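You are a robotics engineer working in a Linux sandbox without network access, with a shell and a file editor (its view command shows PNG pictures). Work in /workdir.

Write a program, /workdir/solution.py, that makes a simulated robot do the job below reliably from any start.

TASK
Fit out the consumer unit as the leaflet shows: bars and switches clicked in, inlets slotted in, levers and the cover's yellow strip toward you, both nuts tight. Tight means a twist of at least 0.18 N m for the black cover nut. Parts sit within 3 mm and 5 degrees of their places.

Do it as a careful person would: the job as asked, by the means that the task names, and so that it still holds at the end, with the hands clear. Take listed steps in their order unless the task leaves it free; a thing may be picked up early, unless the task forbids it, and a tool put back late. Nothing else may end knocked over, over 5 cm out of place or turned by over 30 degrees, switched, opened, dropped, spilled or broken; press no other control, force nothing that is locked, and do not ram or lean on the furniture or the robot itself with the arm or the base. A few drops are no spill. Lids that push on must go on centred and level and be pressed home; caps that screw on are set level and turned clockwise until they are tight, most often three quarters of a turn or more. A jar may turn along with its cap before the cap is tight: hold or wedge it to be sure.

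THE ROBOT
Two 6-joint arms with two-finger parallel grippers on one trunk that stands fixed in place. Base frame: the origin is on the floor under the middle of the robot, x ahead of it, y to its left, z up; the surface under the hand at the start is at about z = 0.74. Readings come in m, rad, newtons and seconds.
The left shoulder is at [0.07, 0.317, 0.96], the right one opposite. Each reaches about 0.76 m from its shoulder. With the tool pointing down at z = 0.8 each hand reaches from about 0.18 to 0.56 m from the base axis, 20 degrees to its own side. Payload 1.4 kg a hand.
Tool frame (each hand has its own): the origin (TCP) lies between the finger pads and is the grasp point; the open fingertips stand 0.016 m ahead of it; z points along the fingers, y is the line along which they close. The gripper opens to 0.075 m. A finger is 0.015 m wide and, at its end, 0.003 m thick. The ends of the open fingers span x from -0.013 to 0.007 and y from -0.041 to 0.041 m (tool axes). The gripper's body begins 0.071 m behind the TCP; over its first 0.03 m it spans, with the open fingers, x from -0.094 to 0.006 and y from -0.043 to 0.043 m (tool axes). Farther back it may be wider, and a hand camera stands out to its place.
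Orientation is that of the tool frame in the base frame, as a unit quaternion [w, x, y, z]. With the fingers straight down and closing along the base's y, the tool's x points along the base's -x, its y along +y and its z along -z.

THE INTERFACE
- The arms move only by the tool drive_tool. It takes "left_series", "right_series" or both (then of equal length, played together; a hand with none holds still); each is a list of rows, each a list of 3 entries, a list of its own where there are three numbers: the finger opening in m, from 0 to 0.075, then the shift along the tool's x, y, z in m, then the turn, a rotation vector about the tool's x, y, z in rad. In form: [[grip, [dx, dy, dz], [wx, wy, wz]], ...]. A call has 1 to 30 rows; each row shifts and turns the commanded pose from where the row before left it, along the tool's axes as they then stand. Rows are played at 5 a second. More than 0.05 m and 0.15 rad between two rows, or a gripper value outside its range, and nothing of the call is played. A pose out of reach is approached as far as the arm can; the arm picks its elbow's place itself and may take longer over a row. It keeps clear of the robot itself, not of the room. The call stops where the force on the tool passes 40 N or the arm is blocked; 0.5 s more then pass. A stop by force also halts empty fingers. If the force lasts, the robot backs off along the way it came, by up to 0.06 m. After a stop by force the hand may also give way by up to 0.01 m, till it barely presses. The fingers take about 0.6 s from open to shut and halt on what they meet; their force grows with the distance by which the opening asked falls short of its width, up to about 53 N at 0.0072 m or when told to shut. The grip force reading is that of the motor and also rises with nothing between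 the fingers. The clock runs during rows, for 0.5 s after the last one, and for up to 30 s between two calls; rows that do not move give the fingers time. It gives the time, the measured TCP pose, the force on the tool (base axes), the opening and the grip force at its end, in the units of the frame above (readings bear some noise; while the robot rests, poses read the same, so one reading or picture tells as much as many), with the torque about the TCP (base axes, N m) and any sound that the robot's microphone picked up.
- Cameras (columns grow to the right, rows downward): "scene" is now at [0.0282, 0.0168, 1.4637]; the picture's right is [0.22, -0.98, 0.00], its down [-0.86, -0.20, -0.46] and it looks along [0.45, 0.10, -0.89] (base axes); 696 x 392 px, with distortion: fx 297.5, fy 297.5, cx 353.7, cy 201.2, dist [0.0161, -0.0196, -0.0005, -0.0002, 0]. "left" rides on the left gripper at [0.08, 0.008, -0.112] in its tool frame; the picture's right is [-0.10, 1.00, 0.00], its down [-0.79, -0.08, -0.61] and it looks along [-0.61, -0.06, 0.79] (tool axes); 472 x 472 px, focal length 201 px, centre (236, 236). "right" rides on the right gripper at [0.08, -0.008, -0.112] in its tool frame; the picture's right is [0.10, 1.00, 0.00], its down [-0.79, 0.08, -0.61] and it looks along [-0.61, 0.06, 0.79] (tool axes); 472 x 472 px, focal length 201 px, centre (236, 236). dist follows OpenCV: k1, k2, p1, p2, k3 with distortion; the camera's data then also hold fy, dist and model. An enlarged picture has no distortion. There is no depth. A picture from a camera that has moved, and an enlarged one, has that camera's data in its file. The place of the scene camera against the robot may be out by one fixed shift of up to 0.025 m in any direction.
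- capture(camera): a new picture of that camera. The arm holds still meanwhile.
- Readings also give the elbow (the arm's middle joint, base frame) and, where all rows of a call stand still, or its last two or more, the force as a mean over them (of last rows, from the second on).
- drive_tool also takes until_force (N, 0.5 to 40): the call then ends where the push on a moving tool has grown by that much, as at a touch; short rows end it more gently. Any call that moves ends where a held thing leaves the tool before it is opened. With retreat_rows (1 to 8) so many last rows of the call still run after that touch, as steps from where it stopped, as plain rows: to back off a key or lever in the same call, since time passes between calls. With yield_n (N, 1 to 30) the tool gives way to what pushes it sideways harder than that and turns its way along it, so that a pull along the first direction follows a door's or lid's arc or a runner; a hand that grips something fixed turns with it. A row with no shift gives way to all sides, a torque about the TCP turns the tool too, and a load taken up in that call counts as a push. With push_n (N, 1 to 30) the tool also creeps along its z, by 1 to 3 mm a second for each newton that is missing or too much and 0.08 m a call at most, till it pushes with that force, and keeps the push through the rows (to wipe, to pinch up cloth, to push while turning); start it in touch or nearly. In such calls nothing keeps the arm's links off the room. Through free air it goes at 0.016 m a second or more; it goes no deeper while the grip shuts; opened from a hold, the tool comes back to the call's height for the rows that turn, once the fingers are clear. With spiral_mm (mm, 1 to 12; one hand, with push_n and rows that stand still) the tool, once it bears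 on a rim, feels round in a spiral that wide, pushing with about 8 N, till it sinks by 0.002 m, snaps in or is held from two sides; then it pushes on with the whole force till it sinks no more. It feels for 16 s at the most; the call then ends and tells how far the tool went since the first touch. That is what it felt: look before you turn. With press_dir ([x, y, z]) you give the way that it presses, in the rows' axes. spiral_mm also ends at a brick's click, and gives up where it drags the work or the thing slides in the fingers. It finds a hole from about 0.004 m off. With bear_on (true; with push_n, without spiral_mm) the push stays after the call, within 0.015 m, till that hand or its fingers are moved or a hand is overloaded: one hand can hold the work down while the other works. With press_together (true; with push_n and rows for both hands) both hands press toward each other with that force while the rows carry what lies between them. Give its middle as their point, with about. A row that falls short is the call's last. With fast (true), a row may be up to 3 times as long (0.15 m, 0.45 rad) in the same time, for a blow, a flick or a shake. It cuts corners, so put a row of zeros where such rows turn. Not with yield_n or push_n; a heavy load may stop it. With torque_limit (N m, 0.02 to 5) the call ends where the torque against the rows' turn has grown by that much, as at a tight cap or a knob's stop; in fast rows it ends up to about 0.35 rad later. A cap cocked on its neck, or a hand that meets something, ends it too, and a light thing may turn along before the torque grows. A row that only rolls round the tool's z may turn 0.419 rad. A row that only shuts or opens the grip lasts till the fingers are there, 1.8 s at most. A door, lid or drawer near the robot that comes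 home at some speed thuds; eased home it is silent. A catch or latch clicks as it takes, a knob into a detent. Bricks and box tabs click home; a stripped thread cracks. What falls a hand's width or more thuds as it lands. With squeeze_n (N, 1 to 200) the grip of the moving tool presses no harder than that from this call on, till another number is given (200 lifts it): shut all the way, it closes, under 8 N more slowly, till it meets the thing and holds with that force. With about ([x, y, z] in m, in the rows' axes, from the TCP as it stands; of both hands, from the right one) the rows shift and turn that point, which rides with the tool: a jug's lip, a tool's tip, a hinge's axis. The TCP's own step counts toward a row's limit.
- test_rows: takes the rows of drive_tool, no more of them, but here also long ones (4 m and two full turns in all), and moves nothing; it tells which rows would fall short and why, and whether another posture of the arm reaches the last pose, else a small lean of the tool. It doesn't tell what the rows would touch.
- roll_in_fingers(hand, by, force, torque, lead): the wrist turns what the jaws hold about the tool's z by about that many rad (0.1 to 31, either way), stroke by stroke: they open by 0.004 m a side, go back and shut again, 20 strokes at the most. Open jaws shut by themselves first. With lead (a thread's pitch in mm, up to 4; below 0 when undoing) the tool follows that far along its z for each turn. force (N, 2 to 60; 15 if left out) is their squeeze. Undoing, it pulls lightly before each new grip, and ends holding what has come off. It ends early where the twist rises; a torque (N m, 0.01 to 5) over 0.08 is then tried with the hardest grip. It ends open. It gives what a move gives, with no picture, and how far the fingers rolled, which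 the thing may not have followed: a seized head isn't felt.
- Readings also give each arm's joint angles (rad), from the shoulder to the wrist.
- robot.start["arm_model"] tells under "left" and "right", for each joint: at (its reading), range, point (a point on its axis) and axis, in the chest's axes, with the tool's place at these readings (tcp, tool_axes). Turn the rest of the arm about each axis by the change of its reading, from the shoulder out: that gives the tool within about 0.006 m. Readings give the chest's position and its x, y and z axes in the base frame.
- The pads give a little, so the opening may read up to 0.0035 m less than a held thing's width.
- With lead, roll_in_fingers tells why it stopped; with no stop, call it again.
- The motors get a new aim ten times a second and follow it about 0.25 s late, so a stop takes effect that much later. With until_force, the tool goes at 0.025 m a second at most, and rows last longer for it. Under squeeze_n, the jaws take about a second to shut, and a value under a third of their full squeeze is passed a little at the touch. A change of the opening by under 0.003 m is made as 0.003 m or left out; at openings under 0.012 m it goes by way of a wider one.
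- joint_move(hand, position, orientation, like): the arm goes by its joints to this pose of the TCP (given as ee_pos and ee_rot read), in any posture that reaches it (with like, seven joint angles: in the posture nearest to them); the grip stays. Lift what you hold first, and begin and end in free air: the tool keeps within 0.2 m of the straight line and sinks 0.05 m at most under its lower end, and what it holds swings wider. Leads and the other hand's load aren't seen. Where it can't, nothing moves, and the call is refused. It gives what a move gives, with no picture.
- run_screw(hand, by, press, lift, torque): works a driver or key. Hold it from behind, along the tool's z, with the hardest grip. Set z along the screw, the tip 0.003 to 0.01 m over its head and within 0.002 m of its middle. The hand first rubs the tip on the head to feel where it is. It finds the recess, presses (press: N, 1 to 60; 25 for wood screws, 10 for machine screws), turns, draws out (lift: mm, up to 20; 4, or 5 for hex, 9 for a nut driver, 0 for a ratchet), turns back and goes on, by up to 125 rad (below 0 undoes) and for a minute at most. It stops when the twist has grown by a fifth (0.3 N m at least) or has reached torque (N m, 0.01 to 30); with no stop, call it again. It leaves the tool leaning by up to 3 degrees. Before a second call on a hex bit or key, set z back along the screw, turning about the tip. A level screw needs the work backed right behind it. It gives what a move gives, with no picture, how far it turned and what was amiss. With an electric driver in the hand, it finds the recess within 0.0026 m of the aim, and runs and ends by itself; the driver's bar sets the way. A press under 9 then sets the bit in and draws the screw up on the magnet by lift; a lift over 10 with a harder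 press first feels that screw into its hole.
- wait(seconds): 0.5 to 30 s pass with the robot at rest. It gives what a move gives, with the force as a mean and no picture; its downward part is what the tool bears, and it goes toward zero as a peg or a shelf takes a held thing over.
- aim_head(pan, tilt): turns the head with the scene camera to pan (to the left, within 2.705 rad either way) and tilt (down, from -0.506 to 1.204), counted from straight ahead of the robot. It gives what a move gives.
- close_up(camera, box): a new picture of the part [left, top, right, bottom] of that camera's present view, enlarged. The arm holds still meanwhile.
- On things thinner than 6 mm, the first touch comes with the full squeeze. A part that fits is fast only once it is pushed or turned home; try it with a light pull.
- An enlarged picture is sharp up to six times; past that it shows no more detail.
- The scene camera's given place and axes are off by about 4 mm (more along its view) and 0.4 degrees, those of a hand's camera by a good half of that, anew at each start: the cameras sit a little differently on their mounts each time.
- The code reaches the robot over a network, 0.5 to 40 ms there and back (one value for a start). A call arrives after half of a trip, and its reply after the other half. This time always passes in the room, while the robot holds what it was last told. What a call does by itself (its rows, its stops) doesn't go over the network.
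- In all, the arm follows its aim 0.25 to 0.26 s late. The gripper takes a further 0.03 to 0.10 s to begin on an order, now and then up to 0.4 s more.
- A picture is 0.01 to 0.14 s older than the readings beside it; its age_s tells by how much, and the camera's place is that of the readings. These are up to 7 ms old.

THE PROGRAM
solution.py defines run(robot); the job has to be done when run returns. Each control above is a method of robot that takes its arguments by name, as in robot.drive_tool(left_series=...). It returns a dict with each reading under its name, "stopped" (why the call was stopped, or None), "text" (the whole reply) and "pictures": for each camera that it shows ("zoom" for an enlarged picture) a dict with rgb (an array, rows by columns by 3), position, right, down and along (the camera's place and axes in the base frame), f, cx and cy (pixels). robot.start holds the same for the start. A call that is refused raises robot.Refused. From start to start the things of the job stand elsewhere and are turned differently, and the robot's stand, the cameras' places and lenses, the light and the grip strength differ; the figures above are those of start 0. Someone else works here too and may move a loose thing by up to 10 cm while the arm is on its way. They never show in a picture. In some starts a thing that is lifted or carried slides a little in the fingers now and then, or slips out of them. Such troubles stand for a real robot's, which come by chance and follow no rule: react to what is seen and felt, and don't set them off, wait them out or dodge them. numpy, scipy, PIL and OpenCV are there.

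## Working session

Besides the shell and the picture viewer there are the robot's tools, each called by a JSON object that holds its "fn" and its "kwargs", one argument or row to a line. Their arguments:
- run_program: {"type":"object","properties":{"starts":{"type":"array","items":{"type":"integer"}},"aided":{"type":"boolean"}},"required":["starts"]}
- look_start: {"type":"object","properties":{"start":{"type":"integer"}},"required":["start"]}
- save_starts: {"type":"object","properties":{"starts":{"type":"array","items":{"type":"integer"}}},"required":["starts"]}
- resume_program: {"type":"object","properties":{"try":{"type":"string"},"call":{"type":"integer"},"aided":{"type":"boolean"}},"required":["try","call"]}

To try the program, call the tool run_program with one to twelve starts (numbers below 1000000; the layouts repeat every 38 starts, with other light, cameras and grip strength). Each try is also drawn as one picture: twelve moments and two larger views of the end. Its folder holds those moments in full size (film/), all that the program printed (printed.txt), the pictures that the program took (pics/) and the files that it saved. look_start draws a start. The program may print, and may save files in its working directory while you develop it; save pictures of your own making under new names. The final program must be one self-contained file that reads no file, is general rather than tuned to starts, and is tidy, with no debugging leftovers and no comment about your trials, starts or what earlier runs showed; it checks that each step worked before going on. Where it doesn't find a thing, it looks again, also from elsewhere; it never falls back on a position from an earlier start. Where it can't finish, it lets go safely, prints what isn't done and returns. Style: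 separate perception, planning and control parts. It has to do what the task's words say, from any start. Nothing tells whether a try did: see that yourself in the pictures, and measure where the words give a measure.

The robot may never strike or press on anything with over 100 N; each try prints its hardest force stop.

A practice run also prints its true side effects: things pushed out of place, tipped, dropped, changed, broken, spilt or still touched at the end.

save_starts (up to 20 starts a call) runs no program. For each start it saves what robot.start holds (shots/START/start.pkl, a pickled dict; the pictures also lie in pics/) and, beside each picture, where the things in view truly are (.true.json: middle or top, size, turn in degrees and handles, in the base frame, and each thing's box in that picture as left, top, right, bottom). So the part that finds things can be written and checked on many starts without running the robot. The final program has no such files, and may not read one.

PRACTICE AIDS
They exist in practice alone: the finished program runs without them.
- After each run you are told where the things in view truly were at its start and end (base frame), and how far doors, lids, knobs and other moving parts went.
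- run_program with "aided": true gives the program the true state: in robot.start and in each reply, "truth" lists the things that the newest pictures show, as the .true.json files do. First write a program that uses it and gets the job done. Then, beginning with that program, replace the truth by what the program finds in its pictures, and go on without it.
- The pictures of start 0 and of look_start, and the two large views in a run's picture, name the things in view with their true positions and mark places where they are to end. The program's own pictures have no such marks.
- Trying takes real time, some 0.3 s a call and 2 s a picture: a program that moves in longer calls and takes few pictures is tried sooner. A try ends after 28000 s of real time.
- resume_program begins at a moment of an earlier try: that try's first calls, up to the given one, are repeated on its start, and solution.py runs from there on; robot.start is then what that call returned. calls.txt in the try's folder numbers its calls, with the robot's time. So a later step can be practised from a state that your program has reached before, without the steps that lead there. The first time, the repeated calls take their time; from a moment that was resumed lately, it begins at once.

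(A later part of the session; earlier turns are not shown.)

```bash
cd /workdir/dev && cat src/e_detect.py src/g_world.py
```

```text
# ======================================================================================
# Perception: finding things on the table
# ======================================================================================

USUAL_UPS = {"main switch": (EZ, EX, -EX), "leakage switch": (EZ, EX, -EX),
             "earth bar": (EZ, EY), "neutral bar": (EZ, EY), "leaflet": (rot(25 * DEG * EX) @ EZ,)}
FALLEN_UPS = {"main switch": (EY, -EY), "leakage switch": (EY, -EY), "breaker": (EX, -EX, EY, -EY),
              "earth bar": (EX,), "neutral bar": (EX,), "inlet": (EY,), "nut": (-EZ, unit((0, 1, 0.31)))}


def stitched(tiles):
    """One picture's data from enlarged parts of the same view."""
    f = np.mean([t["f"] for t in tiles])
    low = np.min([-np.array([t["cx"], t["cy"]]) / t["f"] for t in tiles], 0)
    high = np.max([(np.array(t["rgb"].shape[1::-1]) - (t["cx"], t["cy"])) / t["f"] for t in tiles], 0)
    (width, height), (cx, cy) = ((high - low) * f).astype(int), -low * f
    rgb = np.zeros((height, width, 3), np.uint8)
    for t in tiles:
        k = f / t["f"]
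        warp = np.array([[k, 0, cx - 0.5 - k * (t["cx"] + 1.5)], [0, k, cy - 0.5 - k * (t["cy"] + 1.5)]])
        padded = cv2.copyMakeBorder(t["rgb"], 2, 2, 2, 2, cv2.BORDER_REPLICATE)
        cv2.warpAffine(padded, warp, (width, height), rgb, cv2.INTER_LINEAR, cv2.BORDER_TRANSPARENT)
    return dict(tiles[0], rgb=rgb, f=f, cx=cx, cy=cy)


def coloured_like(picture, body, others, count=900):
    """How well a body's colours match the picture: the share, and a weighted area (cm2)."""
    pixels, step = picture.grid(apply(body.T, body.shape.corners), count)
    scenery = Scenery(picture, [body] + list(others))
    solid, depth, shade = scenery.cast(pixels)
    mine = (scenery.body[solid] == 0) & ~scenery.metal[solid]
    due, seen = classify(scenery.colour)[solid[mine]], picture.classes_at(pixels[mine])
    plain = np.isin(due, (LIGHT, DARK))
    shaded = (shade[:, 0] < 0.9 * scenery.colour[solid, 0])[mine]  # a colour may not show on such a face
    match = np.where(due == seen, 1, np.where(plain, 0.4 * np.isin(seen, (LIGHT, DARK)), 0.7 * (shaded & (seen == DARK))))
    area = (100 * step * depth[mine] / picture.f) ** 2
    return match.sum() / (len(match) + 1), float((area * np.where(plain, 2 * match - 1, 4 * match - 1)).sum())


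def interfere(a, b):
    """Whether two bodies would take up the same room."""
    for one, other in ((a, b), (b, a)):
        core = one.shape.middle + 0.7 * (one.shape.points[:60] - one.shape.middle)
        heights = other.shape.planes[..., :3] @ apply(inv(other.T) @ one.T, core).T - other.shape.planes[..., 3:]
        if (heights < 0).all(1).any(0).mean() > 0.15:
            return True
    return False


def near(body, others, margin=0.02):
    return [other for other in others if other is not body
            and np.linalg.norm(other.middle - body.middle) < other.shape.radius + body.shape.radius + margin]


def refit(picture, body, others, starts, freedom, turn_price=0):
    """Fits a body anew from several starting poses, leaves it at the best one and gives its support."""
    before, best, most = body.T, body.T, 0
    for body.T in starts:
        support = Fit([picture], [body], [freedom()], others, (20, 10, 5, 3), 200).support()[0]
        support -= turn_price * max(gap(body.T, before)[1] - 3 * DEG, 0)
        if support > most + 0.02:
            best, most = body.T, support
        if most > 0.8:
            break
    body.T = best
    return most


def refit_resting(picture, body, others):
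    steps = sorted(itertools.product((0, -1, 1, -2, 2), repeat=2), key=np.linalg.norm)
    starts = [shifted(body.T, (7 * MM * x, 7 * MM * y, 0)) for x, y in steps]
    return refit(picture, body, others, starts, lambda: sliding(body, 6 * MM, 10 * DEG))


def refit_held(picture, body, others, tool):
    """Fits a thing that may have slid between the pads or, less likely, swung there."""
    steps = sorted(itertools.product((0, -1, 1, -2), (0, -1, 1, -2, 2)), key=np.linalg.norm)
    pad, axes = apply(tool, PAD), tool[:3, :3]
    starts = [raised(turned(body.T, 12 * DEG * swing * axes[:, 1], pad), 6 * MM * rise) for rise, swing in steps]
    shift, turn = np.array([3, 1, 3]) * MM, np.array([1.5, 6, 1.5]) * DEG
    return refit(picture, body, others, starts, lambda: Freedom([body], pad, shift, turn, axes), turn_price=0.8)


def refit_tumbled(picture, body, others):
    """Fits a thing that may lean on others, from ever more distant starting poses."""
    random = np.random.default_rng(0)
    starts = [shifted(turned(body.T, random.normal(0, 0.25 * s, 3), body.middle), random.normal((0, 0, 0.008 * s), 0.008 * s))
              for s in np.linspace(0, 1, 40)]
    return refit(picture, body, others, starts, lambda: Freedom([body], body.middle, 4 * MM, 10 * DEG))


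def read_lever(picture, body, others):
    """Settles the side of a switch's lever and notes how red it is; the outline tells neither."""
    kinds = WIDE_SWITCHES if body.kind in WIDE_SWITCHES else [body.kind]
    poses = [body.T, body.T @ pose(rotation=rot(np.pi * EZ))]
    match = np.array([[coloured_like(picture, Body(kind, T), others, 5000)[1] for T in poses] for kind in kinds])
    body.T = poses[int(match[:, 1].max() > match[:, 0].max() + 0.03)]
    body.redness += match[0].max() - match[-1].max()


def sort_wide_switches(bodies):
    """Makes the reddest of the wide switches the main one."""
    wide = sorted((body for body in bodies if body.kind in WIDE_SWITCHES), key=lambda body: -body.redness)
    for body, kind in zip(wide, sorted((body.kind for body in wide), key=WIDE_SWITCHES.index)):
        body.kind = kind


class Finder:
    """Searches a picture, laid flat on the table's plane, for the top views of things."""
    CELL = 1.25 * MM
    DIRECTIONS = 8

    def __init__(self, picture, low=(0.05, -0.9), high=(1.25, 0.9)):
        self.picture, self.low = picture, np.array(low)
        x, y = np.mgrid[low[0]:high[0]:self.CELL, low[1]:high[1]:self.CELL]
        pixels = picture.project(np.dstack([x, y, np.full_like(x, TABLE_Z)])).astype(np.float32)
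        self.seen = picture.holds(pixels)
        self.classes = cv2.remap(picture.classes, pixels, None, cv2.INTER_NEAREST, borderValue=DARK)
        self.table = self._table_outline()
        self.on_table = cv2.fillConvexPoly(np.zeros_like(self.classes), self.table, 1)
        flat = cv2.GaussianBlur(np.log(sample(picture.image, pixels) + 12) @ CONTRAST.T.astype(np.float32), (0, 0), 0.6)
        dx, dy = (cv2.Sobel(flat, -1, *order, scale=0.25) for order in ((0, 1), (1, 0)))
        twice, strength = (dx + 1j * dy) ** 2 @ np.ones(3, np.complex64), (dx * dx + dy * dy).sum(2)
        self.direction = self._direction(np.angle(twice) / 2)
        self.edge = (strength > 0.06 ** 2) & (cv2.dilate(self.classes, np.ones((3, 3))) != WOODEN)

    def _direction(self, angle):
        return np.round(angle / np.pi * self.DIRECTIONS).astype(int) % self.DIRECTIONS

    def _table_outline(self):
        wood = cv2.morphologyEx((self.classes == WOODEN).astype(np.uint8), cv2.MORPH_OPEN, np.ones((7, 7)))
        pieces = cv2.findContours(wood, cv2.RETR_EXTERNAL, cv2.CHAIN_APPROX_SIMPLE)[0]
        return cv2.convexHull(max(pieces, key=cv2.contourArea, default=np.zeros((1, 1, 2), np.int32)))

    @functools.cache
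    def _marks(self, stride):
        """For each cell, bits for its colour class and for the directions of the edges near it."""
        marks = np.left_shift(1 << self.DIRECTIONS, self.classes.astype(np.uint16))
        disc = cv2.getStructuringElement(cv2.MORPH_ELLIPSE, (stride + 1 | 1,) * 2)
        for d in range(self.DIRECTIONS):
            marks |= cv2.dilate((self.edge & (self.direction == d)).astype(np.uint8), disc) << d
        return (marks * self.on_table).ravel()

    @staticmethod
    @functools.cache
    def _top_view(kind, up):
        """Points on a resting thing with their colour bits, and points on its edges with their normals' angles."""
        body = Body(kind, resting(kind, up))
        view = {"rgb": np.zeros((400, 400, 3)), "f": 3 * 180 / body.shape.radius, "cx": 200, "cy": 200}
        above = Picture(view, None, pose((0, 0, TABLE_Z + 3), np.diag([1, -1, -1])))
        pixels, _ = above.grid(apply(body.T, body.shape.corners), 400)
        scenery = Scenery(above, [body])
        solid, depth, _ = scenery.cast(pixels)
        hits = np.random.default_rng(0).permutation(np.flatnonzero((solid >= 0) & (depth > 2.9)))[:40]
        faces = apply(above.T, above.rays(pixels[hits]) * depth[hits, None])
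        bits = 1 << Finder.DIRECTIONS + classify(scenery.colour[solid[hits]]).astype(int)
        bits |= scenery.metal[solid[hits]] << Finder.DIRECTIONS + WOODEN
        faces[::4] = faces[::4] * (0.9, 0.9, 0) + (0, 0, TABLE_Z + 5 * MM)
        bits[::4] = 0xFE << Finder.DIRECTIONS
        outline = Outline(above, [body], most=600)
        outline.keep(outline.local[:, 2] > 2.9)
        beside = np.vstack([outline.pixels + side * 12 * outline.across for side in SIDES])
        bare = np.random.default_rng(0).permutation(np.flatnonzero(scenery.cast(beside)[0] < 0))[:24]
        around = apply(above.T, above.rays(beside[bare]) * np.tile(outline.local[:, 2], 2)[bare, None])
        faces, bits = np.vstack([faces, around]), np.r_[bits, [1 << Finder.DIRECTIONS + WOODEN] * len(bare)]
        edges, along = apply(body.T, outline.points[:60]), outline.directions[:60] @ body.T[:3, :3].T
        return faces, bits.astype(np.uint16), edges, np.arctan2(along[:, 1], along[:, 0]) + np.pi / 2

    def guesses(self, kind, up, taken, count):
        """The best matching places of a thing that rests with this axis up, away from those taken."""
        faces, bits, edges, normals = self._top_view(kind, tuple(up))
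        radius, eye = SHAPES[kind].radius, self.picture.T[:3, 3]
        stride = 7 if radius > 0.1 else 3 if radius > 0.05 else 2
        marks = self._marks(stride)
        room = cv2.erode(self.on_table, np.ones((9, 9)))
        room &= cv2.dilate((self.seen & (self.classes != WOODEN)).astype(np.uint8), np.ones((stride ** 2,) * 2))
        for body in taken:
            corners = apply(body.T, body.shape.corners)
            behind = self.picture.on_level(self.picture.project(corners), np.minimum(corners[..., 2:], TABLE_Z + 0.03))
            for hidden in (behind[..., 1::-1] - self.low[::-1]) / self.CELL:
                cv2.fillConvexPoly(room, cv2.convexHull(np.clip(hidden, -3000, 3000).astype(np.int32)), 0)
        places = self.low + np.argwhere(room[::stride, ::stride]) * stride * self.CELL

        def cells(xy):
            return (np.round(xy / self.CELL) @ (self.classes.shape[1], 1)).astype(np.int32)

        points = np.vstack([faces, edges])
        spread = ((eye[2] - TABLE_Z) / np.maximum(eye[2] - points[:, 2], 0.02))[:, None]
        starts = cells(spread[:, None] * (places - eye[:2]))
        found = [np.zeros((0, 4))]
        for yaw in np.arange(0, 2 * np.pi, 1.2 * stride * self.CELL / radius):
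            offsets = cells(spread * (points @ rot(yaw * EZ).T)[:, :2] + eye[:2] - self.low)[:, None]
            due = np.r_[bits, 1 << self._direction(normals + yaw - 0.12) | 1 << self._direction(normals + yaw + 0.12)]
            due = due.astype(np.uint16)[:, None]
            likely = np.flatnonzero((marks.take(starts[:10] + offsets[:10], mode="clip") & due[:10] > 0).sum(0) >= 5)
            hits = marks.take(starts[:, likely] + offsets, mode="clip") & due > 0
            score = (hits[:len(faces)].mean(0) + hits[len(faces):].mean(0)) / 2
            found.append(np.column_stack([score, places[likely], np.full(len(likely), yaw)])[score > 0.4])
        found, best = np.vstack(found), []
        while len(found) and len(best) < count:
            _, x, y, yaw = found[found[:, 0].argmax()]
            best.append(Body(kind, resting(kind, up, x, y, yaw)))
            found = found[np.hypot(found[:, 1] - x, found[:, 2] - y) > 0.4 * radius]
        return best

    def find(self, kinds, known, thorough=False):
        """Bodies of the listed kinds, as far as the picture shows them beside those known."""
        wanted, found, options = list(kinds), [], []
        for kind in dict.fromkeys(wanted):
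            for up in USUAL_UPS.get(kind, (EZ,)) + FALLEN_UPS.get(kind, ()) * thorough:
                options += self.guesses(kind, up, known, wanted.count(kind) + 3)
        options += [other for body in options * thorough for other in self._beside(body, 5 * MM)]
        worth = {body: self._worth(body, known, 0.45) for body in options}
        while worth and max(worth.values()) > 0:
            guess = max(worth, key=worth.get)
            del worth[guess]
            body = self.polished(guess, known + found) if guess.kind in wanted else None
            if body and not any(interfere(body, other) for other in near(body, known + found)):
                wanted.remove(body.kind)
                found.append(body)
                for other in near(body, worth):
                    worth[other] = 0 if interfere(body, other) else self._worth(other, known + found, 0.45)
        for body in found:
            if body.kind in SWITCHES:
                read_lever(self.picture, body, near(body, known + found))
        return found + self.find(wanted, known + found, thorough) if found and wanted else found

    @staticmethod
    def _beside(body, distance):
        return [Body(body.kind, shifted(body.T, side * distance * axis)) for axis in body.T[:3, :3].T if abs(axis[2]) < 0.1 for side in SIDES]

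    def polished(self, guess, known):
        """The best fit near a guess; rows of holes and screws also fit one step further on."""
        options = [guess] + self._beside(guess, 8 * MM)
        worth = [self._worth(body, known, 0.62) for body in options]
        return options[np.argmax(worth)] if max(worth) > 0 else None

    def _worth(self, body, known, least):
        others = near(body, known)
        fit = Fit([self.picture], [body], [sliding(body, 4 * MM, 8 * DEG)], others, reaches=(6, 3), most=150)
        share, area = coloured_like(self.picture, body, others, 400)
        support, _ = fit.support()
        body.q = (round(support, 2), round(share, 2))
        return area * support ** 6 if support > least and share > 0.5 else 0

    def find_large(self, kind, known):
        """The one large thing of this kind, in a picture whose camera may be higher or lower than given."""
        options = []
        for guess in self.guesses(kind, USUAL_UPS.get(kind, (EZ,))[0], known, 3):
            for body in (guess, Body(kind, turned(guess.T, np.pi * EZ))):
                trial = copy.copy(self.picture)
                freedoms = [sliding(body, 0.01, 3 * DEG), Freedom([trial], body.middle, (0, 0, 0.015), 0, trial.T[:3, :3])]
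                options.append((Fit([trial], [body], freedoms, known, (14, 7, 3), 120).support()[0], body))
        support, body = max(options, key=lambda option: option[0], default=(0, None))
        return [body] if support > 0.3 else []


def find_trunk(picture):
    """The robot's own plate in the frame of a scene picture, by its front and side edges."""
    high, steps = SHAPES["trunk"].corners[0].max(0), np.arange(-32, 33) * MM

    def edge(points, outward):
        colours = np.log(sample(picture.image, picture.project(points[:, None] + steps[:, None] * outward)) + 12)
        change = np.minimum(np.linalg.norm(colours[:, 2:] - colours[:, :-2], axis=2), 0.3).mean(0)
        return steps[1:][np.argmax(change > 0.75 * change.max())]

    x = edge(np.linspace(high * (1, -0.9, 1), high * (1, 0.9, 1), 200), EX)
    y = edge(high + np.outer(x - np.linspace(0.003, 0.02, 20), EX), EY)
    return Body("trunk", pose((x, y, 0)))


def survey(picture, kinds):
    """The table's outline, the things on it and the trunk; sets the camera's height and tilt right on the way."""
    def settle(bodies, spread, reaches):
        camera = Freedom([picture], picture.T[:3, 3], (0, 0, 0.015), (0.3 * DEG, 0.3 * DEG, 0))
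        Fit([picture], bodies, [camera] + [sliding(body, spread, 2 * DEG) for body in bodies], (), reaches, 150)

    finder, bodies = Finder(picture), []
    for kind in ("leaflet", "unit", "cover"):
        bodies += finder.find_large(kind, bodies)
    if bodies:
        settle(bodies, 0.02, (16, 8, 4))
        finder = Finder(picture)
        bodies = [finder.polished(body, []) or body for body in bodies]
        bodies += finder.find([kind for kind in kinds if kind != "cover"], bodies)
        sort_wide_switches(bodies)
        settle(bodies, 0.01, (3, 3))
    return finder.low + finder.table[:, 0, ::-1] * finder.CELL, bodies, find_trunk(picture)


class World:
    """What is known of the table and of the things on it."""

    def __init__(self, outline, bodies, trunk, kinds):
        self.bodies, self.trunk, self.kinds = bodies, trunk, kinds
        self.lost_at = []  # where the missing things were last known to be
        self.gaps = []  # where things have ever seemed to be gone
        hull = ConvexHull(outline)
        self.table_edges = hull.equations

    def of_kind(self, kind):
        return [body for body in self.bodies if body.kind == kind]

    @property
    def unit(self):
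        return self.of_kind("unit")[0]

    def loose(self, kind=None):
        return [body for body in self.bodies if not body.fixed and kind in (None, body.kind)]

    def others(self, body):
        return [other for other in self.bodies + [self.trunk] if other is not body]

    def part_for(self, step):
        """The part that sits in a step's place, or None."""
        seated = (body for body in self.of_kind(step.kind) if body.fixed)
        return next((body for body in seated if gap(body.T, self.unit.T @ step.place)[0] < 9 * MM), None)

    def missing(self, held=()):
        known = collections.Counter(body.kind for body in self.bodies + list(held))
        return list((collections.Counter(self.kinds) - known).elements())

    def lose(self, body):
        self.bodies = [other for other in self.bodies if other is not body]
        self.lost_at.append(body.middle)

    def notice_gaps(self, picture, occluders):
        """Counts the loose things as lost in whose place the picture shows bare table; but only once for each place."""
        for body in self.loose():
            corners = apply(body.T, body.shape.corners)
            clear = picture.holds(picture.project(corners)).mean() > 0.5 and unit(picture.T[:3, 3] - body.middle)[2] > 0.45
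            if clear and all(np.linalg.norm(place - body.middle) > 5 * MM for place in self.gaps):
                pixels, _ = picture.grid(corners, 200)
                scenery = Scenery(picture, [body] + near(body, self.bodies, 0.1) + occluders)
                solid, _, shade = scenery.cast(pixels)
                top = (scenery.body[solid] == 0) & (shade[:, 0] > 0.95 * scenery.colour[solid, 0]) & ~scenery.metal[solid]
                wood = (picture.classes_at(pixels[top]) == WOODEN).sum() / (top.sum() + 8)
                if wood > 0.25: say("  wood", body.kind, wood, picture.f)
                if wood > 0.62:
                    self.gaps.append(body.middle)
                    self.lose(body)

    def review(self, picture):
        """Counts the loose things as lost whose edges the picture does not show."""
        for body in self.loose():
            twin = Body(body.kind, body.T)
            support, count = Fit([picture], [twin], [sliding(twin, 2 * MM, 2 * DEG)], self.others(body), (4, 3)).support()
            if support < 0.5 and count > 25:
                say("  review", body.kind, support, count)
                self.lose(body)

    def spots_in_view(self, picture, spots):
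        pixels = picture.project(spots)
        return picture.holds(pixels, 0.08 * picture.size) & (Scenery(picture, self.others(None)).cast(pixels)[0] < 0)

    def hiding_places(self, scene):
        """Spots all over the table, weighted by how likely a thing lies there that the scene picture missed."""
        x, y = np.mgrid[0.14:0.8:0.02, -0.7:0.71:0.02].reshape(2, -1)
        spots = np.column_stack([x, y, np.full_like(x, TABLE_Z + 0.01)])
        free = slack(spots[:, None] + np.outer((0, 0.02), EZ), 0.0, self.bodies).min(1) > 0.008
        free &= Scenery(scene, self.of_kind("leaflet") + [self.unit]).cast(scene.project(spots + 0.02 * EZ))[0] < 0
        spots = spots[free & (self.inside_table(spots + np.outer(x < 0.25, 0.05 * EX)) > 0.01)]
        in_view, bare = self.spots_in_view(scene, spots), scene.classes_at(scene.project(spots)) == WOODEN
        weights = np.where(in_view, 0.1, 1) + 15 * (in_view & ~bare & (self.inside_table(spots) > 0.005))
        for place in self.lost_at:
            weights += 5 * np.exp(-(np.linalg.norm((spots - place)[:, :2], axis=1) / 0.1) ** 2)
        return spots, weights

    def inside_table(self, points):
        """How far points lie inside the table's edge."""
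        return -(points[:, :2] @ self.table_edges[:, :2].T + self.table_edges[:, 2]).max(1)

    def way_out(self, body):
        """The shift that brings a thing out from under the trunk."""
        points = apply(inv(self.trunk.T) @ body.T, body.shape.points) + (-6 * MM, 0, 0)
        front, side, _ = self.trunk.shape.high
        return (front - points[np.abs(points[:, 1]) < side + 0.012, 0]).max(initial=0) * np.array([1, 0, 0.1])

    def has_room(self, body, T):
        """Whether a thing could rest at T, on the table and clear of all others."""
        points = apply(T, body.shape.points[:300])
        overhang = 0.03 if body.kind == "cover" else -0.01
        return self.inside_table(points).min() > -overhang and not self.way_out(Body(body.kind, T)).any() and all(
            other.shape.distance(apply(inv(other.T), points), 0.01).min() > 8 * MM for other in self.others(body))
```

```bash
cd /workdir/dev && sed -n 1,260p src/h_plan.py
```

```text
# ======================================================================================
# Planning: grasps, set-downs and ways
# ======================================================================================

PAD = np.array([-1, 0, 8]) * MM  # the point of the tool that is put on a pinch
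OPEN, FINGER_GAP = 0.075, 6 * MM
FINGER_OUTLINE = np.vstack([np.linspace((tip, 0, 16), (root, 0, -34), 51) for tip, root in ((6.5, 6.5), (-5, -54))]) * MM


def mirrored(*points):
    return sorted({(sx * x, sy * y, z) for x, y, z in points for sx in SIDES for sy in SIDES})


def pinches(kind):
    """Where a thing can be held: closing axis, width, points (mm), cost to carry and to mount it so."""
    never = np.inf
    if kind in SWITCHES:
        width, aside = (17.7, 2.5) if kind == "breaker" else (35.7, 7)
        return [(EY, 44.2, [(0, 0, 56)], 0, 0), (EY, 44.2, [(0, 0, 59)], 0.05, 0.05),
                (EY, 44.2, mirrored((aside, 0, 59)), 0.1, 0.1), (EY, 44.2, [(aside + 2.5, 0, 59)], 0.15, 0.15),
                (EY, 44.2, [(aside + 2.5, 0, 62)], 0.25, 0.25), (EY, 44.2, mirrored((width / 2 - 2, 0, 59)), 0.7, never),
                (EX, width, [(0, 0, 48)], 0.1, never), (EX, width, mirrored((0, 28, 35)), 0.4, never),
                (EZ, 44, mirrored((aside, 36, 22)), 0.5, never)]
    if kind in BARS:
        return [(EY, 13, [(0, 0, 12)], 0, 0), (EY, 13, [(0, 0, 14.5)], 0.1, 0.1),
                (EX, 60, mirrored((0, 3.5, 11)), 0.05, never), (EX, 60, mirrored((0, 4.5, 14)), 0.15, never),
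                (EX, 60, mirrored((0, 6, 14)), 0.3, never), (EX, 60, [(0, 0, 16.5)], 0.3, 0.8),
                (EZ, 26, mirrored((0, 3.5, 13)), 0.2, never), (EZ, 26, mirrored((14, 6, 13)), 0.4, never)]
    if kind == "inlet":
        return [(EY, 14.8, [(0, 0, 22)], 0, 0), (EY, 14.8, [(0, 0, 29)], 0.1, 0.1),
                (EX, 44, [(0, 0, 24)], 0.2, never), (EX, 44, [(0, 0, 35), (0, 0, 37.5)], 0.35, 0.1),
                (EX, 44, mirrored((0, 2.5, 24), (0, 5, 26)), 0.3, never), (EZ, 36, mirrored((0, 2.5, 18)), 0.2, never)]
    if kind == "nut":
        return [(EX, 24, [(0, 0, 21)], 0, 0), (EX, 24, mirrored((0, 0, 15), (0, 2.5, 23)), 0.3, never)]
    return [(EY, 52.8, mirrored((x, 0, z)), cost + x / 70, cost + x / 70)
            for x in (0, 20, 40, 70) for z, cost in ((43, 0), (45.5, 0.2), (47, 0.4))]


def pulls(kind):
    """Pinches at the very edge of a lying bar or switch, good enough to drag it: at its foot, an end or its top."""
    if kind in BARS:
        sites = ((EX, 60, (0, 7, -2)), (EX, 56, (0, 7, 25)), (EZ, 25, (27, 7, 12.5)))
        return [(axis, width, mirrored(point), 0.5, np.inf) for axis, width, point in sites]
    sites = ((EY, 23.2, 29.4, -5, 0.2), (EZ, 44, 39, 22, 0), (EY, 44.2, 0, 64, 0))
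    return [(axis, width, mirrored((SHAPES[kind].high[0] / MM - depth, y, z)), cost + 2 / depth, np.inf)
            for axis, width, y, z, cost in sites for depth in (3, 9)]


class Grasps:
    """All grasps of one kind of thing, as arrays over (pinch and side, tilt)."""

    def __init__(self, kind, places=pinches, step=5):
        poses, rest, tilts = [], [], np.arange(0, 360, step) * DEG
        for axis, width, points, carry, mount in places(kind):
            for point, side in itertools.product(points, SIDES):
                across = np.roll(axis, 1)
                R = rot(tilts[:, None] * axis) @ np.column_stack([np.cross(side * axis, across), side * axis, across])
                poses.append(pose(np.array(point) * MM - R @ PAD, R))
                rest.append((width * MM, carry, mount))
        self.T, self.shape = np.array(poses), SHAPES[kind]
        self.width, carry, self.mount_cost = np.repeat(np.array(rest).T[..., None], len(tilts), 2)
        self.cost = np.where(self.fit_round(self.T, opening_for(self.width)), carry, np.inf)
        if kind in SWITCHES and kind != "main switch":  # the fingers should not rub the nose of the neighbour on the left
            x, _, z = np.moveaxis(apply_each(self.T, FINGER_OUTLINE), -1, 0)
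            beyond = np.where(z < 66 * MM, -x - SHAPES[kind].high[0], -MM).max(-1) / MM
            self.mount_cost = self.mount_cost + 0.15 * (beyond + 1) + 0.6 * np.maximum(beyond - 4, 0)

    def fit_round(self, tools, opening):
        """Whether the open gripper keeps clear of the thing, at these poses in the thing's frame."""
        return (self.shape.distance(gripper_points(tools, opening), 0.04) - GRIPPER[:, 3]).min(-1) > 1.4 * MM


grasps_of = functools.cache(Grasps)


def gripper_spheres():
    """Spheres that fill the shut gripper: centre, radius, and the side to which each opens."""
    rows = [(88, 0, -123, 17, 0)] + [(x, 0, -122, 9, 0) for x in (0, 20, 40, 60)]
    rows += [(-44, 0, z, 30, 0) for z in (-100, -130, -160)] + [(-83, 0, -98, 15, 0)]
    rows += [(x, y, -76, 12, 0) for x in (-82, -57, -31, -6) for y in (-33, -11, 11, 33)]
    for side in SIDES:
        rows += [(x, side * y, z, 2, side) for x, z in ((-92, -54), (4, -54), (-44, -65)) for y in (6, 18, 30)]
        for z in (14.6, 10, 5, -1, -8, -16, -25, -35, -48):
            back = np.interp(-z, (-16, 34, 48), (-5, -54, -78))
            radius = np.interp(-z, (-16, 10, 52), (1.3, 4, 13))
            count = int(np.ceil((6.5 - back) / (radius + 6))) + 1
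            rows += [(x, side * radius, z, radius, side) for x in np.linspace(back + 1.4 * radius, 6.5 - radius, count)]
    return np.array(rows) * (MM, MM, MM, MM, 1)


GRIPPER = gripper_spheres()
TIPS = GRIPPER[:, 2] > -0.02


def gripper_points(T, opening):
    local = GRIPPER[:, :3] + (np.asarray(opening)[..., None] / 2 * GRIPPER[:, 4])[..., None] * EY
    return apply_each(T, local)


def hand_points(kinematics, T, opening):
    centres = gripper_points(T, opening)
    centres[:, :5] += kinematics.camera_skew * GRIPPER[:5, :1] * T[:, None, :3, 1]
    return centres


def arm_spheres(model, q, opening):
    """Centres and radii, margins included, of spheres round gripper, wrist and forearm."""
    joints, axes, T = model.rough_chain(q)
    wrist = [joints[:, 4] + s * axes[:, 4] for s in (0, 0.035, 0.07)]
    forearm = [joints[:, 3] + s * (joints[:, 2] - joints[:, 3]) for s in (0, 0.2, 0.4)]
    centres = np.concatenate([hand_points(model.kinematics, T, opening), np.stack(wrist + forearm, 1)], 1)
    return centres, np.r_[GRIPPER[:, 3] + 0.03 * np.linalg.norm(GRIPPER[:, :3] - 2 * PAD, axis=1), [0.048] * 6]


def room_to_itself(kinematics, q, opening, load=np.zeros((0, 3))):
    """How far hand and load keep from the upper arm, and the hand from the trunk as the robot reckons it, less a margin."""
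    joints, _, T = kinematics.chain(q)
    centres = hand_points(kinematics, T, opening)
    upper, offsets = joints[:, 2:3] - joints[:, 1:2], np.concatenate([centres, apply_each(T, load)], 1) - joints[:, 1:2]
    along = np.clip((offsets * upper).sum(2, keepdims=True) / kinematics.UPPER ** 2, -0.3, 1)
    to_arm = (np.linalg.norm(offsets - along * upper, axis=2) - np.r_[GRIPPER[:, 3], [0.01] * len(load)]).min(1) - 0.05
    radii = GRIPPER[:, 3] + 0.026 * (np.arange(len(GRIPPER)) == 0)
    return np.minimum(to_arm, slack(centres, radii, [Body("trunk", np.eye(4))], 0.04)[:, 0]) - 7 * MM


def slack(centres, radii, bodies, far=0.03):
    """For each set of spheres, its distance from each body, up to `far`."""
    result = np.full((len(centres), len(bodies)), far)
    points, radii = centres.reshape(-1, 3), np.broadcast_to(radii, centres.shape[:2]).ravel()
    (x, y, z), reach = np.ascontiguousarray(points.T), radii + far
    for k, body in enumerate(bodies):
        middle, half = body.middle, np.abs(body.T[:3, :3]) @ (body.shape.high - body.shape.middle)
        close = np.flatnonzero(np.abs(y - middle[1]) < half[1] + reach)
        close = close[(np.abs(x[close] - middle[0]) < half[0] + reach[close]) & (z[close] < middle[2] + half[2] + reach[close])]
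        if len(close):
            distance = body.shape.distance(apply(inv(body.T), points[close]), reach[close]) - radii[close]
            np.minimum.at(result[:, k], close // centres.shape[1], distance)
    return result


def same_poses(kind, T):
    """The poses in which a thing looks and fits as in this one."""
    count = 24 if kind == "nut" else 2 if kind in BARS + ("inlet",) else 1
    return list(T @ pose(rotation=rot(np.arange(count)[:, None] * 2 * np.pi / count * EZ)))


def skewed(tools, angle):
    """Tool poses turned about the upright through their pads."""
    R = rot(angle * EZ) @ tools[..., :3, :3]
    return pose(tools[..., :3, 3] + (tools[..., :3, :3] - R) @ PAD, R)


def opening_for(width, skew=0):
    return np.minimum(width + 2 * FINGER_GAP + 0.07 * abs(skew), OPEN)


# A pose of a thing along its way. With a skew, the fingers come at an angle and turn the thing as they shut.
Stage = collections.namedtuple("Stage", "role T price skew", defaults=(0, 0))
Move = collections.namedtuple("Move", "cost aim grasp hand width skew source pick place target blockers")


class Planner:
    """Finds the cheapest chain of grasps and set-downs that brings a thing to its place."""
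    LIFT = 0.06
    LEAST_ROOM = 0.07
    BLOCKER_COST = 2.5

    def __init__(self, world, models):
        self.world, self.models = world, models
        self.shunned = []  # hands and tool poses that have failed

    def free_spots(self, body, waiting=(), count=6):
        """Roomy places on the table, well apart, within easy reach and clear of the moves that are waiting."""
        x, y = np.mgrid[0.235:0.62:0.015, -0.66:0.67:0.015].reshape(2, -1)
        spots = np.column_stack([x, y, np.full_like(x, TABLE_Z)])
        need = 0.1 if body.kind == "cover" else body.shape.radius
        room = slack(spots[:, None], 0.0, self.world.others(body), need + 0.08).min(1) - need
        inside = self.world.inside_table(spots) - need
        room = np.minimum(room, 3 * (inside - 0.01))
        reach = np.array([np.linalg.norm(spots[:, :2] - m.kinematics.root[:2], axis=1) for m in self.models.values()])
        usable = (room > 8 * MM) & (reach.min(0) < 0.52)
        for move in waiting:
            model = self.models[move.hand]
            centres, radii = arm_spheres(model, model.rough_joints(np.array([move.pick, move.place]))[0], np.full(2, OPEN))
            beside = np.linalg.norm((spots[:, None, None] - centres)[..., :2], axis=3) > radii + need + 0.02
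            usable &= (beside | (centres[..., 2] - radii > TABLE_Z + 0.09)).all((1, 2))
        strain = np.maximum(np.abs(reach - 0.38) - 0.06, 0)
        merit, chosen = room + 0.7 * np.minimum(inside, 0.1) - 0.05 * np.linalg.norm(spots - body.middle, axis=1), []
        for cost in itertools.islice(itertools.cycle((strain[0], strain[1], strain.sum(0))), count):
            worth = np.where(usable, merit - cost, -np.inf)
            if worth.max() > -np.inf:
                chosen.append(spots[worth.argmax()])
                usable &= np.linalg.norm(spots - chosen[-1], axis=1) > 0.07
        return chosen

    def _stations(self, body, waiting):
        """Poses in which the thing could be set down on the way: as it rests now, or upright."""
        up = np.round(body.T[2, :3])
        ups = [EZ] if up[2] > 0 else [EZ, up] if up[2] == 0 and body.kind != "nut" else [EZ, FALLEN_UPS["nut"][1]]
        return [resting(body.kind, up, x, y, yaw) for x, y, _ in self.free_spots(body, waiting)
                for up in ups for yaw in np.arange(0, 360, 20) * DEG]

    def _strain(self, hand, tools):
        """What it costs an arm to take these poses; infinite where it cannot."""
        model = self.models[hand]
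        (q, room), (_, above) = (model.rough_joints(shifted(tools, z * EZ)) for z in (0, self.LIFT))
        room = np.minimum(np.minimum(room, above), 1.25 - np.abs(q[..., 4]))
        cost = 0.3 * (1 + tools[..., 2, 2]) + 0.5 * np.exp(-np.abs(room) / 0.12) + np.exp(-(model.kinematics.bend(q) / 0.55) ** 2)
        return np.where(room > self.LEAST_ROOM, cost, np.inf)

    def _reach_costs(self, grasps, stages):
        """Costs over (stage, hand, pinch, tilt) as far as the arms' reach, the table and the thing decide them."""
        costs = np.full((len(stages), len(HANDS)) + grasps.cost.shape, np.inf, np.float32)
        poses = np.array([stage.T for stage in stages])
        sorts = np.array([(stage.skew, stage.price, *stage.T[2].round(4)) for stage in stages])
        for sort in np.unique(sorts, axis=0):
            rows = np.flatnonzero((sorts == sort).all(1))
            T = skewed(poses[rows[0]] @ grasps.T, sort[0])
            level = (np.abs(T[..., 2, 1]) < 0.35) & (T[..., 2, 2] < -0.2) & np.isfinite(grasps.cost)
            low = gripper_points(T[level], grasps.width[level])[..., 2] - GRIPPER[:, 3] + 0.04 * (GRIPPER[:, 2] - 0.016)
            clear = grasps.fit_round(inv(poses[rows[0]]) @ T[level], opening_for(grasps.width[level], sort[0])) if sort[0] else True
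            pinch, tilt = np.argwhere(level)[clear & (low.min(1) > TABLE_Z + MM)].T
            tools = skewed(poses[rows, None] @ grasps.T[pinch, tilt], sort[0])
            for h, hand in enumerate(HANDS):
                costs[rows[:, None], h, pinch, tilt] = sort[1] + grasps.cost[pinch, tilt] / 2 + self._strain(hand, tools)
        return costs

    def _slack(self, hand, tools, opening, bodies):
        """The room between the arm and each body; the last is the trunk, which overhangs the table."""
        model = self.models[hand]
        q, above = (model.rough_joints(shifted(tools, z * EZ))[0] for z in (0, self.LIFT))
        gaps = slack(*arm_spheres(model, q, opening), bodies, 0.012)
        for joints in (q, (q + above) / 2, above) * int(tools[:, 0, 3].min() < 0.38):
            gaps[:, -1] = np.minimum(gaps[:, -1], room_to_itself(model.kinematics, joints, opening))
        return gaps

    def _grasp_slack(self, hand, stage, grasps, widths, bodies):
        """The same for grasps at a stage; where a thing is taken, nothing may be caught between the fingers either."""
        tools, opening = skewed(stage.T @ grasps, stage.skew), opening_for(widths, stage.skew)
        gaps = self._slack(hand, tools, opening, bodies)
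        for narrower in (widths + 2 * MM, (widths + opening) / 2) * (stage.role == "start"):
            gaps = np.minimum(gaps, slack(gripper_points(tools, narrower)[:, TIPS], GRIPPER[TIPS, 3], bodies, 0.012))
        return gaps

    def _add_clutter(self, costs, grasps, stage, bodies, prices):
        """Adds to one stage's costs what it takes to pass close by bodies or to move them away."""
        for h, hand in enumerate(HANDS):
            open_ = np.isfinite(costs[h])
            if open_.any():
                gaps = self._grasp_slack(hand, stage, grasps.T[open_], grasps.width[open_], bodies)
                costs[h][open_] += np.where(gaps < MM, prices, 0).sum(1) + 0.4 * np.exp(-np.abs(gaps).min(1) / (3 * MM))

    @staticmethod
    def _starts(body):
        if body.kind == "nut" and abs(body.T[2, 2]) > 0.9:
            return [Stage("start", T) for T in same_poses("nut", body.T)]
        skews = (0,) if body.kind == "cover" else (0, 1, -1, 2, -2, 3, -3)
        return [Stage("start", body.T, 0.6 * abs(k) ** 1.6, 11 * DEG * k) for k in skews]
```

```bash
cd /workdir/dev && sed -n 260,512p src/h_plan.py
```

```text
        return [Stage("start", body.T, 0.6 * abs(k) ** 1.6, 11 * DEG * k) for k in skews]

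    @staticmethod
    def _goals(kind, place):
        """Where a part can be let go. To gain reach it may be high or lean toward the robot; it then settles."""
        options = [(np.eye(4), 0)]
        if kind == "inlet":
            options += [(pose(drop * MM * EZ), 0.06 * drop) for drop in (6, 12)]
        for lean in (3, 6, 9, 11, 13, 15, 17) * (kind in SWITCHES):
            T = turned(np.eye(4), lean * DEG * EX, (0, -25 * MM, 3 * MM))
            skid = 0.3 * MM * max(lean - 7, 0)  # of the front foot, as the switch tips upright
            rise = max(-2 * MM - apply(T, -40 * MM * EY)[2], 0)
            options.append((shifted(T, (0, skid, rise)), 0.3 + 0.06 * lean + 0.15 * max(lean - 10, 0)))
        for lean in range(2, 16) if kind == "cover" else ():
            T = turned(np.eye(4), lean * DEG * EX, (COVER_TOP - 2.5) * MM * EZ)
            rise = -apply(T, -95 * MM * EY)[2] - (COVER_SEAT - RIM) * MM
            options.append((shifted(T, (0, -0.55 * max(rise - STUD_FREE * MM, 0), rise)), 0.1 * lean + 0.02 * lean ** 2))
        return [Stage("goal", seat @ T, price) for seat in same_poses(kind, place) for T, price in options]

    @staticmethod
    def _slant_costs(kind, grasps):
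        """A slanted hand presses badly, and its camera then sees a nut's bore or an inlet's length badly."""
        slant = 1 + grasps.T[..., 2, 2]
        unseen = 12 * np.maximum(slant - 0.1, 0) * (grasps.width < 0.03) * (kind in ("inlet", "nut"))
        return (2.5 if kind in LATCHING else 1) * slant + 4 * np.maximum(slant - 0.18, 0) + unseen

    def _stages(self, body, place, keep):
        """Where a thing can be taken, set down on the way and mounted."""
        stages = self._starts(body) + [Stage("station", T) for T in self._stations(body, dict(keep).values())]
        return stages if place is None else stages + self._goals(body.kind, place)

    def _prices(self, bodies, keep):
        """What it costs to move each of these bodies out of the way."""
        return np.array([np.inf if body.fixed or body in keep or body.kind == "cover" else self.BLOCKER_COST for body in bodies])

    def _shun(self, costs, grasps, stages):
        """Adds to the costs of the grasps that are like those which have failed."""
        for (hand, tool), (node, stage) in itertools.product(self.shunned, enumerate(stages)):
            if np.linalg.norm(stage.T[:3, 3] - tool[:3, 3]) < 0.09:
                tools = skewed(stage.T @ grasps.T, stage.skew)
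                alike = np.einsum("ij,...ij", tool[:3, :3], tools[..., :3, :3]) > 2.9
                costs[node, HANDS.index(hand)] += 0.6 * alike * (np.linalg.norm(tools[..., :3, 3] - tool[:3, 3], axis=-1) < 0.02)

    def next_move(self, body, place=None, keep=()):
        """The cheaper of lifting a thing and dragging it; or None."""
        moves = self.first_move(body, place, keep), self.drag(body, keep)
        return min(filter(None, moves), key=lambda move: move.cost, default=None)

    def _pick_costs(self, body, grasps, others, keep=()):
        """The costs over (start, hand, pinch, tilt) of taking a thing among these others."""
        stages = self._starts(body)
        costs = self._reach_costs(grasps, stages)
        for stage_costs, stage in zip(costs, stages):
            self._add_clutter(stage_costs, grasps, stage, others, self._prices(others, keep))
        return costs

    def hemmed_in(self, part, place):
        """The loose things that would be much harder to take once a part is in its place."""
        now = [body for body in self.world.others(None) if body.fixed]
        mounted = Body(part.kind, place)

        def cost(body, others):
            return self._pick_costs(body, grasps_of(body.kind), others, others).min()

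        return [body for body in near(mounted, self.world.loose(), 0.12)
                if body is not part and cost(body, [mounted] + now) > cost(body, now) + 1]

    def drag(self, body, keep):
        """A move that pulls a far, lying bar or switch nearer; or None."""
        homes = np.array([(self.models[hand].kinematics.root - body.middle) * (1, 1, 0) for hand in HANDS])
        lying = abs(body.T[2, int(body.kind in BARS)]) > 0.9
        if body.kind not in LATCHING or not lying or np.linalg.norm(homes, axis=1).min() < 0.58:
            return None
        grasps, others, stages = grasps_of(body.kind, pulls, 2), self.world.others(body), self._starts(body)
        costs, prices = self._pick_costs(body, grasps, others, keep), self._prices(others, keep)
        self._shun(costs, grasps, stages)
        node, h, pinch, tilt = np.unravel_index(costs.argmin(), costs.shape)
        pick, width = skewed(body.T @ grasps.T[pinch, tilt], stages[node].skew), grasps.width[pinch, tilt]
        opening, aim, best = opening_for(width, stages[node].skew), min(np.linalg.norm(homes[h]) - 0.05, 0.61), None
        for length, angle in itertools.product((0.03, 0.06, 0.09), np.arange(-45, 46, 15) * DEG):
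            shifts = np.linspace(0, rot(angle * EZ) @ unit(homes[h]) * length, 5)[1:]
            gaps = np.minimum(self._slack(HANDS[h], shifted(pick, shifts), np.full(4, opening), others),
                              slack(apply(body.T, body.shape.points) + shifts[:, None], 3 * MM, others)).min(0)
            cost = 4.3 + costs.min() + prices[gaps < MM].sum() + 10 * abs(np.linalg.norm(homes[h] - shifts[-1]) - aim) + 0.3 * abs(angle)
            if cost < (best.cost if best else np.inf):
                blockers = list(itertools.compress(others, gaps < MM))
                best = Move(cost, "drag", (h, pinch, tilt), HANDS[h], width, stages[node].skew, body.T, pick,
                            shifted(pick, shifts[-1]), shifted(body.T, shifts[-1]), blockers)
        return best

    def first_move(self, body, place=None, keep=(), grasp=None):
        """The first move toward a place in the unit, or else out of the way; `keep` maps things to their waiting moves."""
        grasps, others, stages = grasps_of(body.kind), self.world.others(body), self._stages(body, place, keep)
        role, costs = np.array([stage.role for stage in stages]), self._reach_costs(grasps, stages)
        costs[role == "goal"] += grasps.mount_cost + self._slant_costs(body.kind, grasps)
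        self._shun(costs, grasps, stages)
        if grasp:
            costs[role == "start"] = np.inf
            costs[(0,) + grasp] = 0
        checked = np.zeros(len(stages), bool)
        checked[0] = bool(grasp)
        while True:
            cost, chain, (h, pinch, tilt) = self._cheapest(costs, role, "station" if place is None else "goal")
            if not np.isfinite(cost):
                return None
            if checked[chain].all():
                break
            for node in set(chain) - set(np.flatnonzero(checked)):
                stage = stages[node]
                self._add_clutter(costs[node], grasps, stage, others, self._prices(others, others if stage.role == "station" else keep))
                if stage.role == "station" and not self.world.has_room(body, stage.T):
                    costs[node] = np.inf
                checked[node] = True
        source, target = stages[chain[0]], stages[chain[1]]
        pick, width = skewed(source.T @ grasps.T[pinch, tilt], source.skew), grasps.width[pinch, tilt]
        aim = "mount" if target.role == "goal" else "set down"
        lean = 0 if aim == "mount" else min(self.LEANS, key=lambda k: costs[chain[1], h, pinch].take(tilt + k, mode="wrap") + self.LEANS[k])
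        holds = grasps.T[pinch].take([[tilt], [tilt + lean]], 0, mode="wrap")
        gaps = [self._grasp_slack(HANDS[h], stage, hold, width[None], others)[0] for stage, hold in zip((source, target), holds)]
        blockers = list(itertools.compress(others, np.min(gaps, 0) < MM))
        return Move(cost, aim, (h, pinch, tilt), HANDS[h], width, source.skew, source.T, pick, target.T @ holds[1, 0], target.T, blockers)

    def poke(self, point):
        """A hand and a pose in which its shut fingertips bear on a point from above; or None."""
        yaw, tilt = np.mgrid[0:360:10, -44:45:4].reshape(2, -1, 1) * DEG
        R = rot(yaw * EZ) @ rot((np.pi + tilt) * EY)
        corner = np.where(R[:, 2, :1] < 0, (6.5, 0, 16), (-5, 0, 16)) * MM
        tools = pose(point - (R @ corner[..., None])[..., 0], R)
        costs = np.array([self._strain(hand, tools) + 4 * (1 + R[:, 2, 2]) + (tilt[:, 0] == 0) for hand in HANDS])
        for hand, row in zip(HANDS, costs):
            row[self._slack(hand, shifted(tools, 2 * MM * EZ), np.zeros(len(tools)), self.world.others(None)).min(1) < MM] = np.inf
        h, best = np.unravel_index(costs.argmin(), costs.shape)
        if np.isfinite(costs.min()):
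            return HANDS[h], tools[best]

    def stroke(self, nut):
        """A hand, and the tool's poses in the nut's frame for a long clockwise stroke; or None."""
        grasps, others = grasps_of("nut"), self.world.others(nut)
        poses = np.array(same_poses("nut", nut.T))[::-1]
        stages = [Stage("goal", T) for T in poses]
        costs = self._reach_costs(grasps, stages) + grasps.mount_cost + 1 + grasps.T[..., 2, 2]
        for stage_costs, stage in zip(costs, stages):
            self._add_clutter(stage_costs, grasps, stage, others, np.inf)
        counts = np.arange(3, 16)
        totals = np.array([sum(np.roll(costs, -k, 0) for k in range(count)) / count + 10 / (count - 1) for count in counts])
        length, first, h, pinch, tilt = np.unravel_index(totals.argmin(), totals.shape)
        if np.isfinite(totals.min()):
            return HANDS[h], inv(nut.T) @ np.roll(poses, -first, 0)[:counts[length]] @ grasps.T[pinch, tilt]

    # A thing may be let go leaning by so many steps of tilt, at this cost; it then settles by itself.
    LEANS = {0: 0, 1: 0.15, -1: 0.15, 2: 0.5, -2: 0.5}

    def _cheapest(self, costs, role, aim):
        """The cost of the best chain, the poses along it, and its first grasp."""
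        arrive = costs.copy()
        for lean, price in self.LEANS.items():
            np.minimum(arrive, np.roll(costs, -lean, -1) + price, arrive, where=(role == "station")[:, None, None, None])
        leave, arrive = costs.reshape(len(costs), -1), arrive.reshape(len(costs), -1)
        ends = np.where(role == aim, 0, np.inf).astype(np.float32)
        to_go = ends
        for _ in range(4):
            holding = arrive + np.where(role == "start", np.inf, to_go)[:, None]
            options = 1 + leave + holding.min(0)
            to_go = np.minimum(ends, options.min(1))
        chain = [np.where(role == "start", to_go, np.inf).argmin()]
        while role[chain[-1]] != aim and np.isfinite(to_go[chain[-1]]):
            chain.append(holding[:, options[chain[-1]].argmin()].argmin())
        return to_go[chain[0]], chain, np.unravel_index(options[chain[0]].argmin(), costs.shape[1:])


class Router:
    """Finds a way through free air for one arm and what it holds."""
    MARGIN = 0.025

    def __init__(self, world, model, opening, load):
        self.bodies, self.model, self.opening = world.others(None), model, opening
        self.load = load  # points on the held thing, in the tool's frame
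        self.low, self.high = model.kinematics.low + 0.04, model.kinematics.high - 0.04
        self.low[1:3] = -0.6, -1.22

    def _spheres(self, q):
        centres, radii = arm_spheres(self.model, q, np.full(len(q), self.opening))
        load = apply_each(self.model.rough_chain(q)[2], self.load)
        return np.concatenate([centres, load], 1), np.r_[radii, np.zeros(len(self.load))]

    def _lifted(self, q, height):
        """A posture above this one with nothing lower than the height, leaning outward if need be."""
        centres, radii = self._spheres(q[None])
        rise = max(TABLE_Z + height - (centres[0, :, 2] - radii).min(), 0)
        T = shifted(self.model.rough_chain(q)[2], rise * EZ)
        out = np.array([np.cos(q[0]), np.sin(q[0]), 0])
        options = [shifted(turned(T, lean * np.cross(out, EZ)), -0.04 * lean * out) for lean in np.arange(0, 1, 0.04)]
        joints, room = self.model.rough_joints(np.array(options))
        return np.clip(joints[np.minimum(room, 0.06).argmax()], self.low, self.high)

    def _judge(self, corners):
        """The way through these corners, rounded off, and by how much it lacks room."""
        way = np.vstack([np.linspace(a, b, 3 + int(np.abs(b - a) @ (14, 14, 12, 7, 6, 4)), endpoint=False)
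                         for a, b in zip(corners, corners[1:])] + [corners[-1]])
        way[1:-1] = (way[:-2] + 4 * way[1:-1] + way[2:]) / 6
        centres, radii = self._spheres(way)
        room = np.minimum(slack(centres, radii, self.bodies, self.MARGIN).min(1), (centres[..., 2] - radii).min(1) - TABLE_Z)
        own = room_to_itself(self.model.kinematics, way, np.full(len(way), self.opening), self.load)
        need = self.MARGIN
        for end in (0, -1):
            away = np.linalg.norm(centres - centres[end], axis=2).min(1)
            need = np.minimum(need, room[end] - 3 * MM + 0.3 * np.maximum(away - 0.03, 0))
        return way, np.maximum(need - room, 0).sum() + np.maximum(min(own[0], own[-1], 0) - own, 0).sum()

    def _low_way(self, start, goal):
        """A way on which the held thing goes straight and no higher than it has to; or None."""
        T = self.model.rough_chain(np.linspace(start, goal, 9))[2]
        T[:, :3, 3] = np.linspace(T[0, :3, 3], T[-1, :3, 3], 9)
        for rise in np.arange(0, 0.061, 0.015):
            q, room = self.model.rough_joints(raised(T, rise))
            way, lack = self._judge(np.vstack([start, q, goal]))
            if lack < 2 * MM and room.min() > 0.05 and np.abs(np.diff(q, axis=0)).max() < 0.8:
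                return way
        return None

    def way(self, start, goal):
        """Joint angles from start to goal, or None."""
        if len(self.load) and (way := self._low_way(start, goal)) is not None:
            return way
        best, least = None, np.inf
        for trial in range(250):
            if trial < 3:
                corners = np.array([start] + [self._lifted(q, 0.115 + 0.04 * trial) for q in (start, goal)] + [goal])
                corners = np.insert(corners, 2, corners[1:3].mean(0), 0)
            else:
                corners = best.copy()
                k = RANDOM.integers(1, 4)
                corners[k] = np.clip(corners[k] + RANDOM.normal(0, RANDOM.choice((0.05, 0.15, 0.4)), 6), self.low, self.high)
            way, lack = self._judge(corners)
            if lack < 2 * MM:
                return way
            if lack < least:
                best, least = corners, lack
        return None

    def viewpoints(self, mount, points, count=240):
        """Postures all over the work space, high enough for an arm that is badly known, and how well each shows each point."""
        q = RANDOM.uniform((-1.1, -0.3, -0.9, -0.3, -0.9, -1.9), (1.1, 1.1, 1, 1.45, 0.9, 1.9), (25 * count, 6))
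        T = self.model.rough_chain(q)[2]
        q = q[(T[:, 2, 2] < -0.6) & (np.abs(T[:, 2, 3] - 0.93) < 0.05)][:count]
        centres, radii = self._spheres(q)
        q = q[((centres[..., 2] - radii).min(1) > TABLE_Z + 0.125) & (slack(centres, radii, self.bodies, 0.07).min(1) > 0.06)]
        cameras = self.model.rough_chain(q)[2] @ mount
        x, y, z = np.moveaxis((points - cameras[:, None, :3, 3]) @ cameras[:, :3, :3], 2, 0)
        off_centre = np.maximum(np.abs(x / z) / 0.8, np.abs(y / z + 0.45) / 0.55)
        return q, np.maximum(1 - off_centre, 0) * (z > 0) * (z < 0.42)
```

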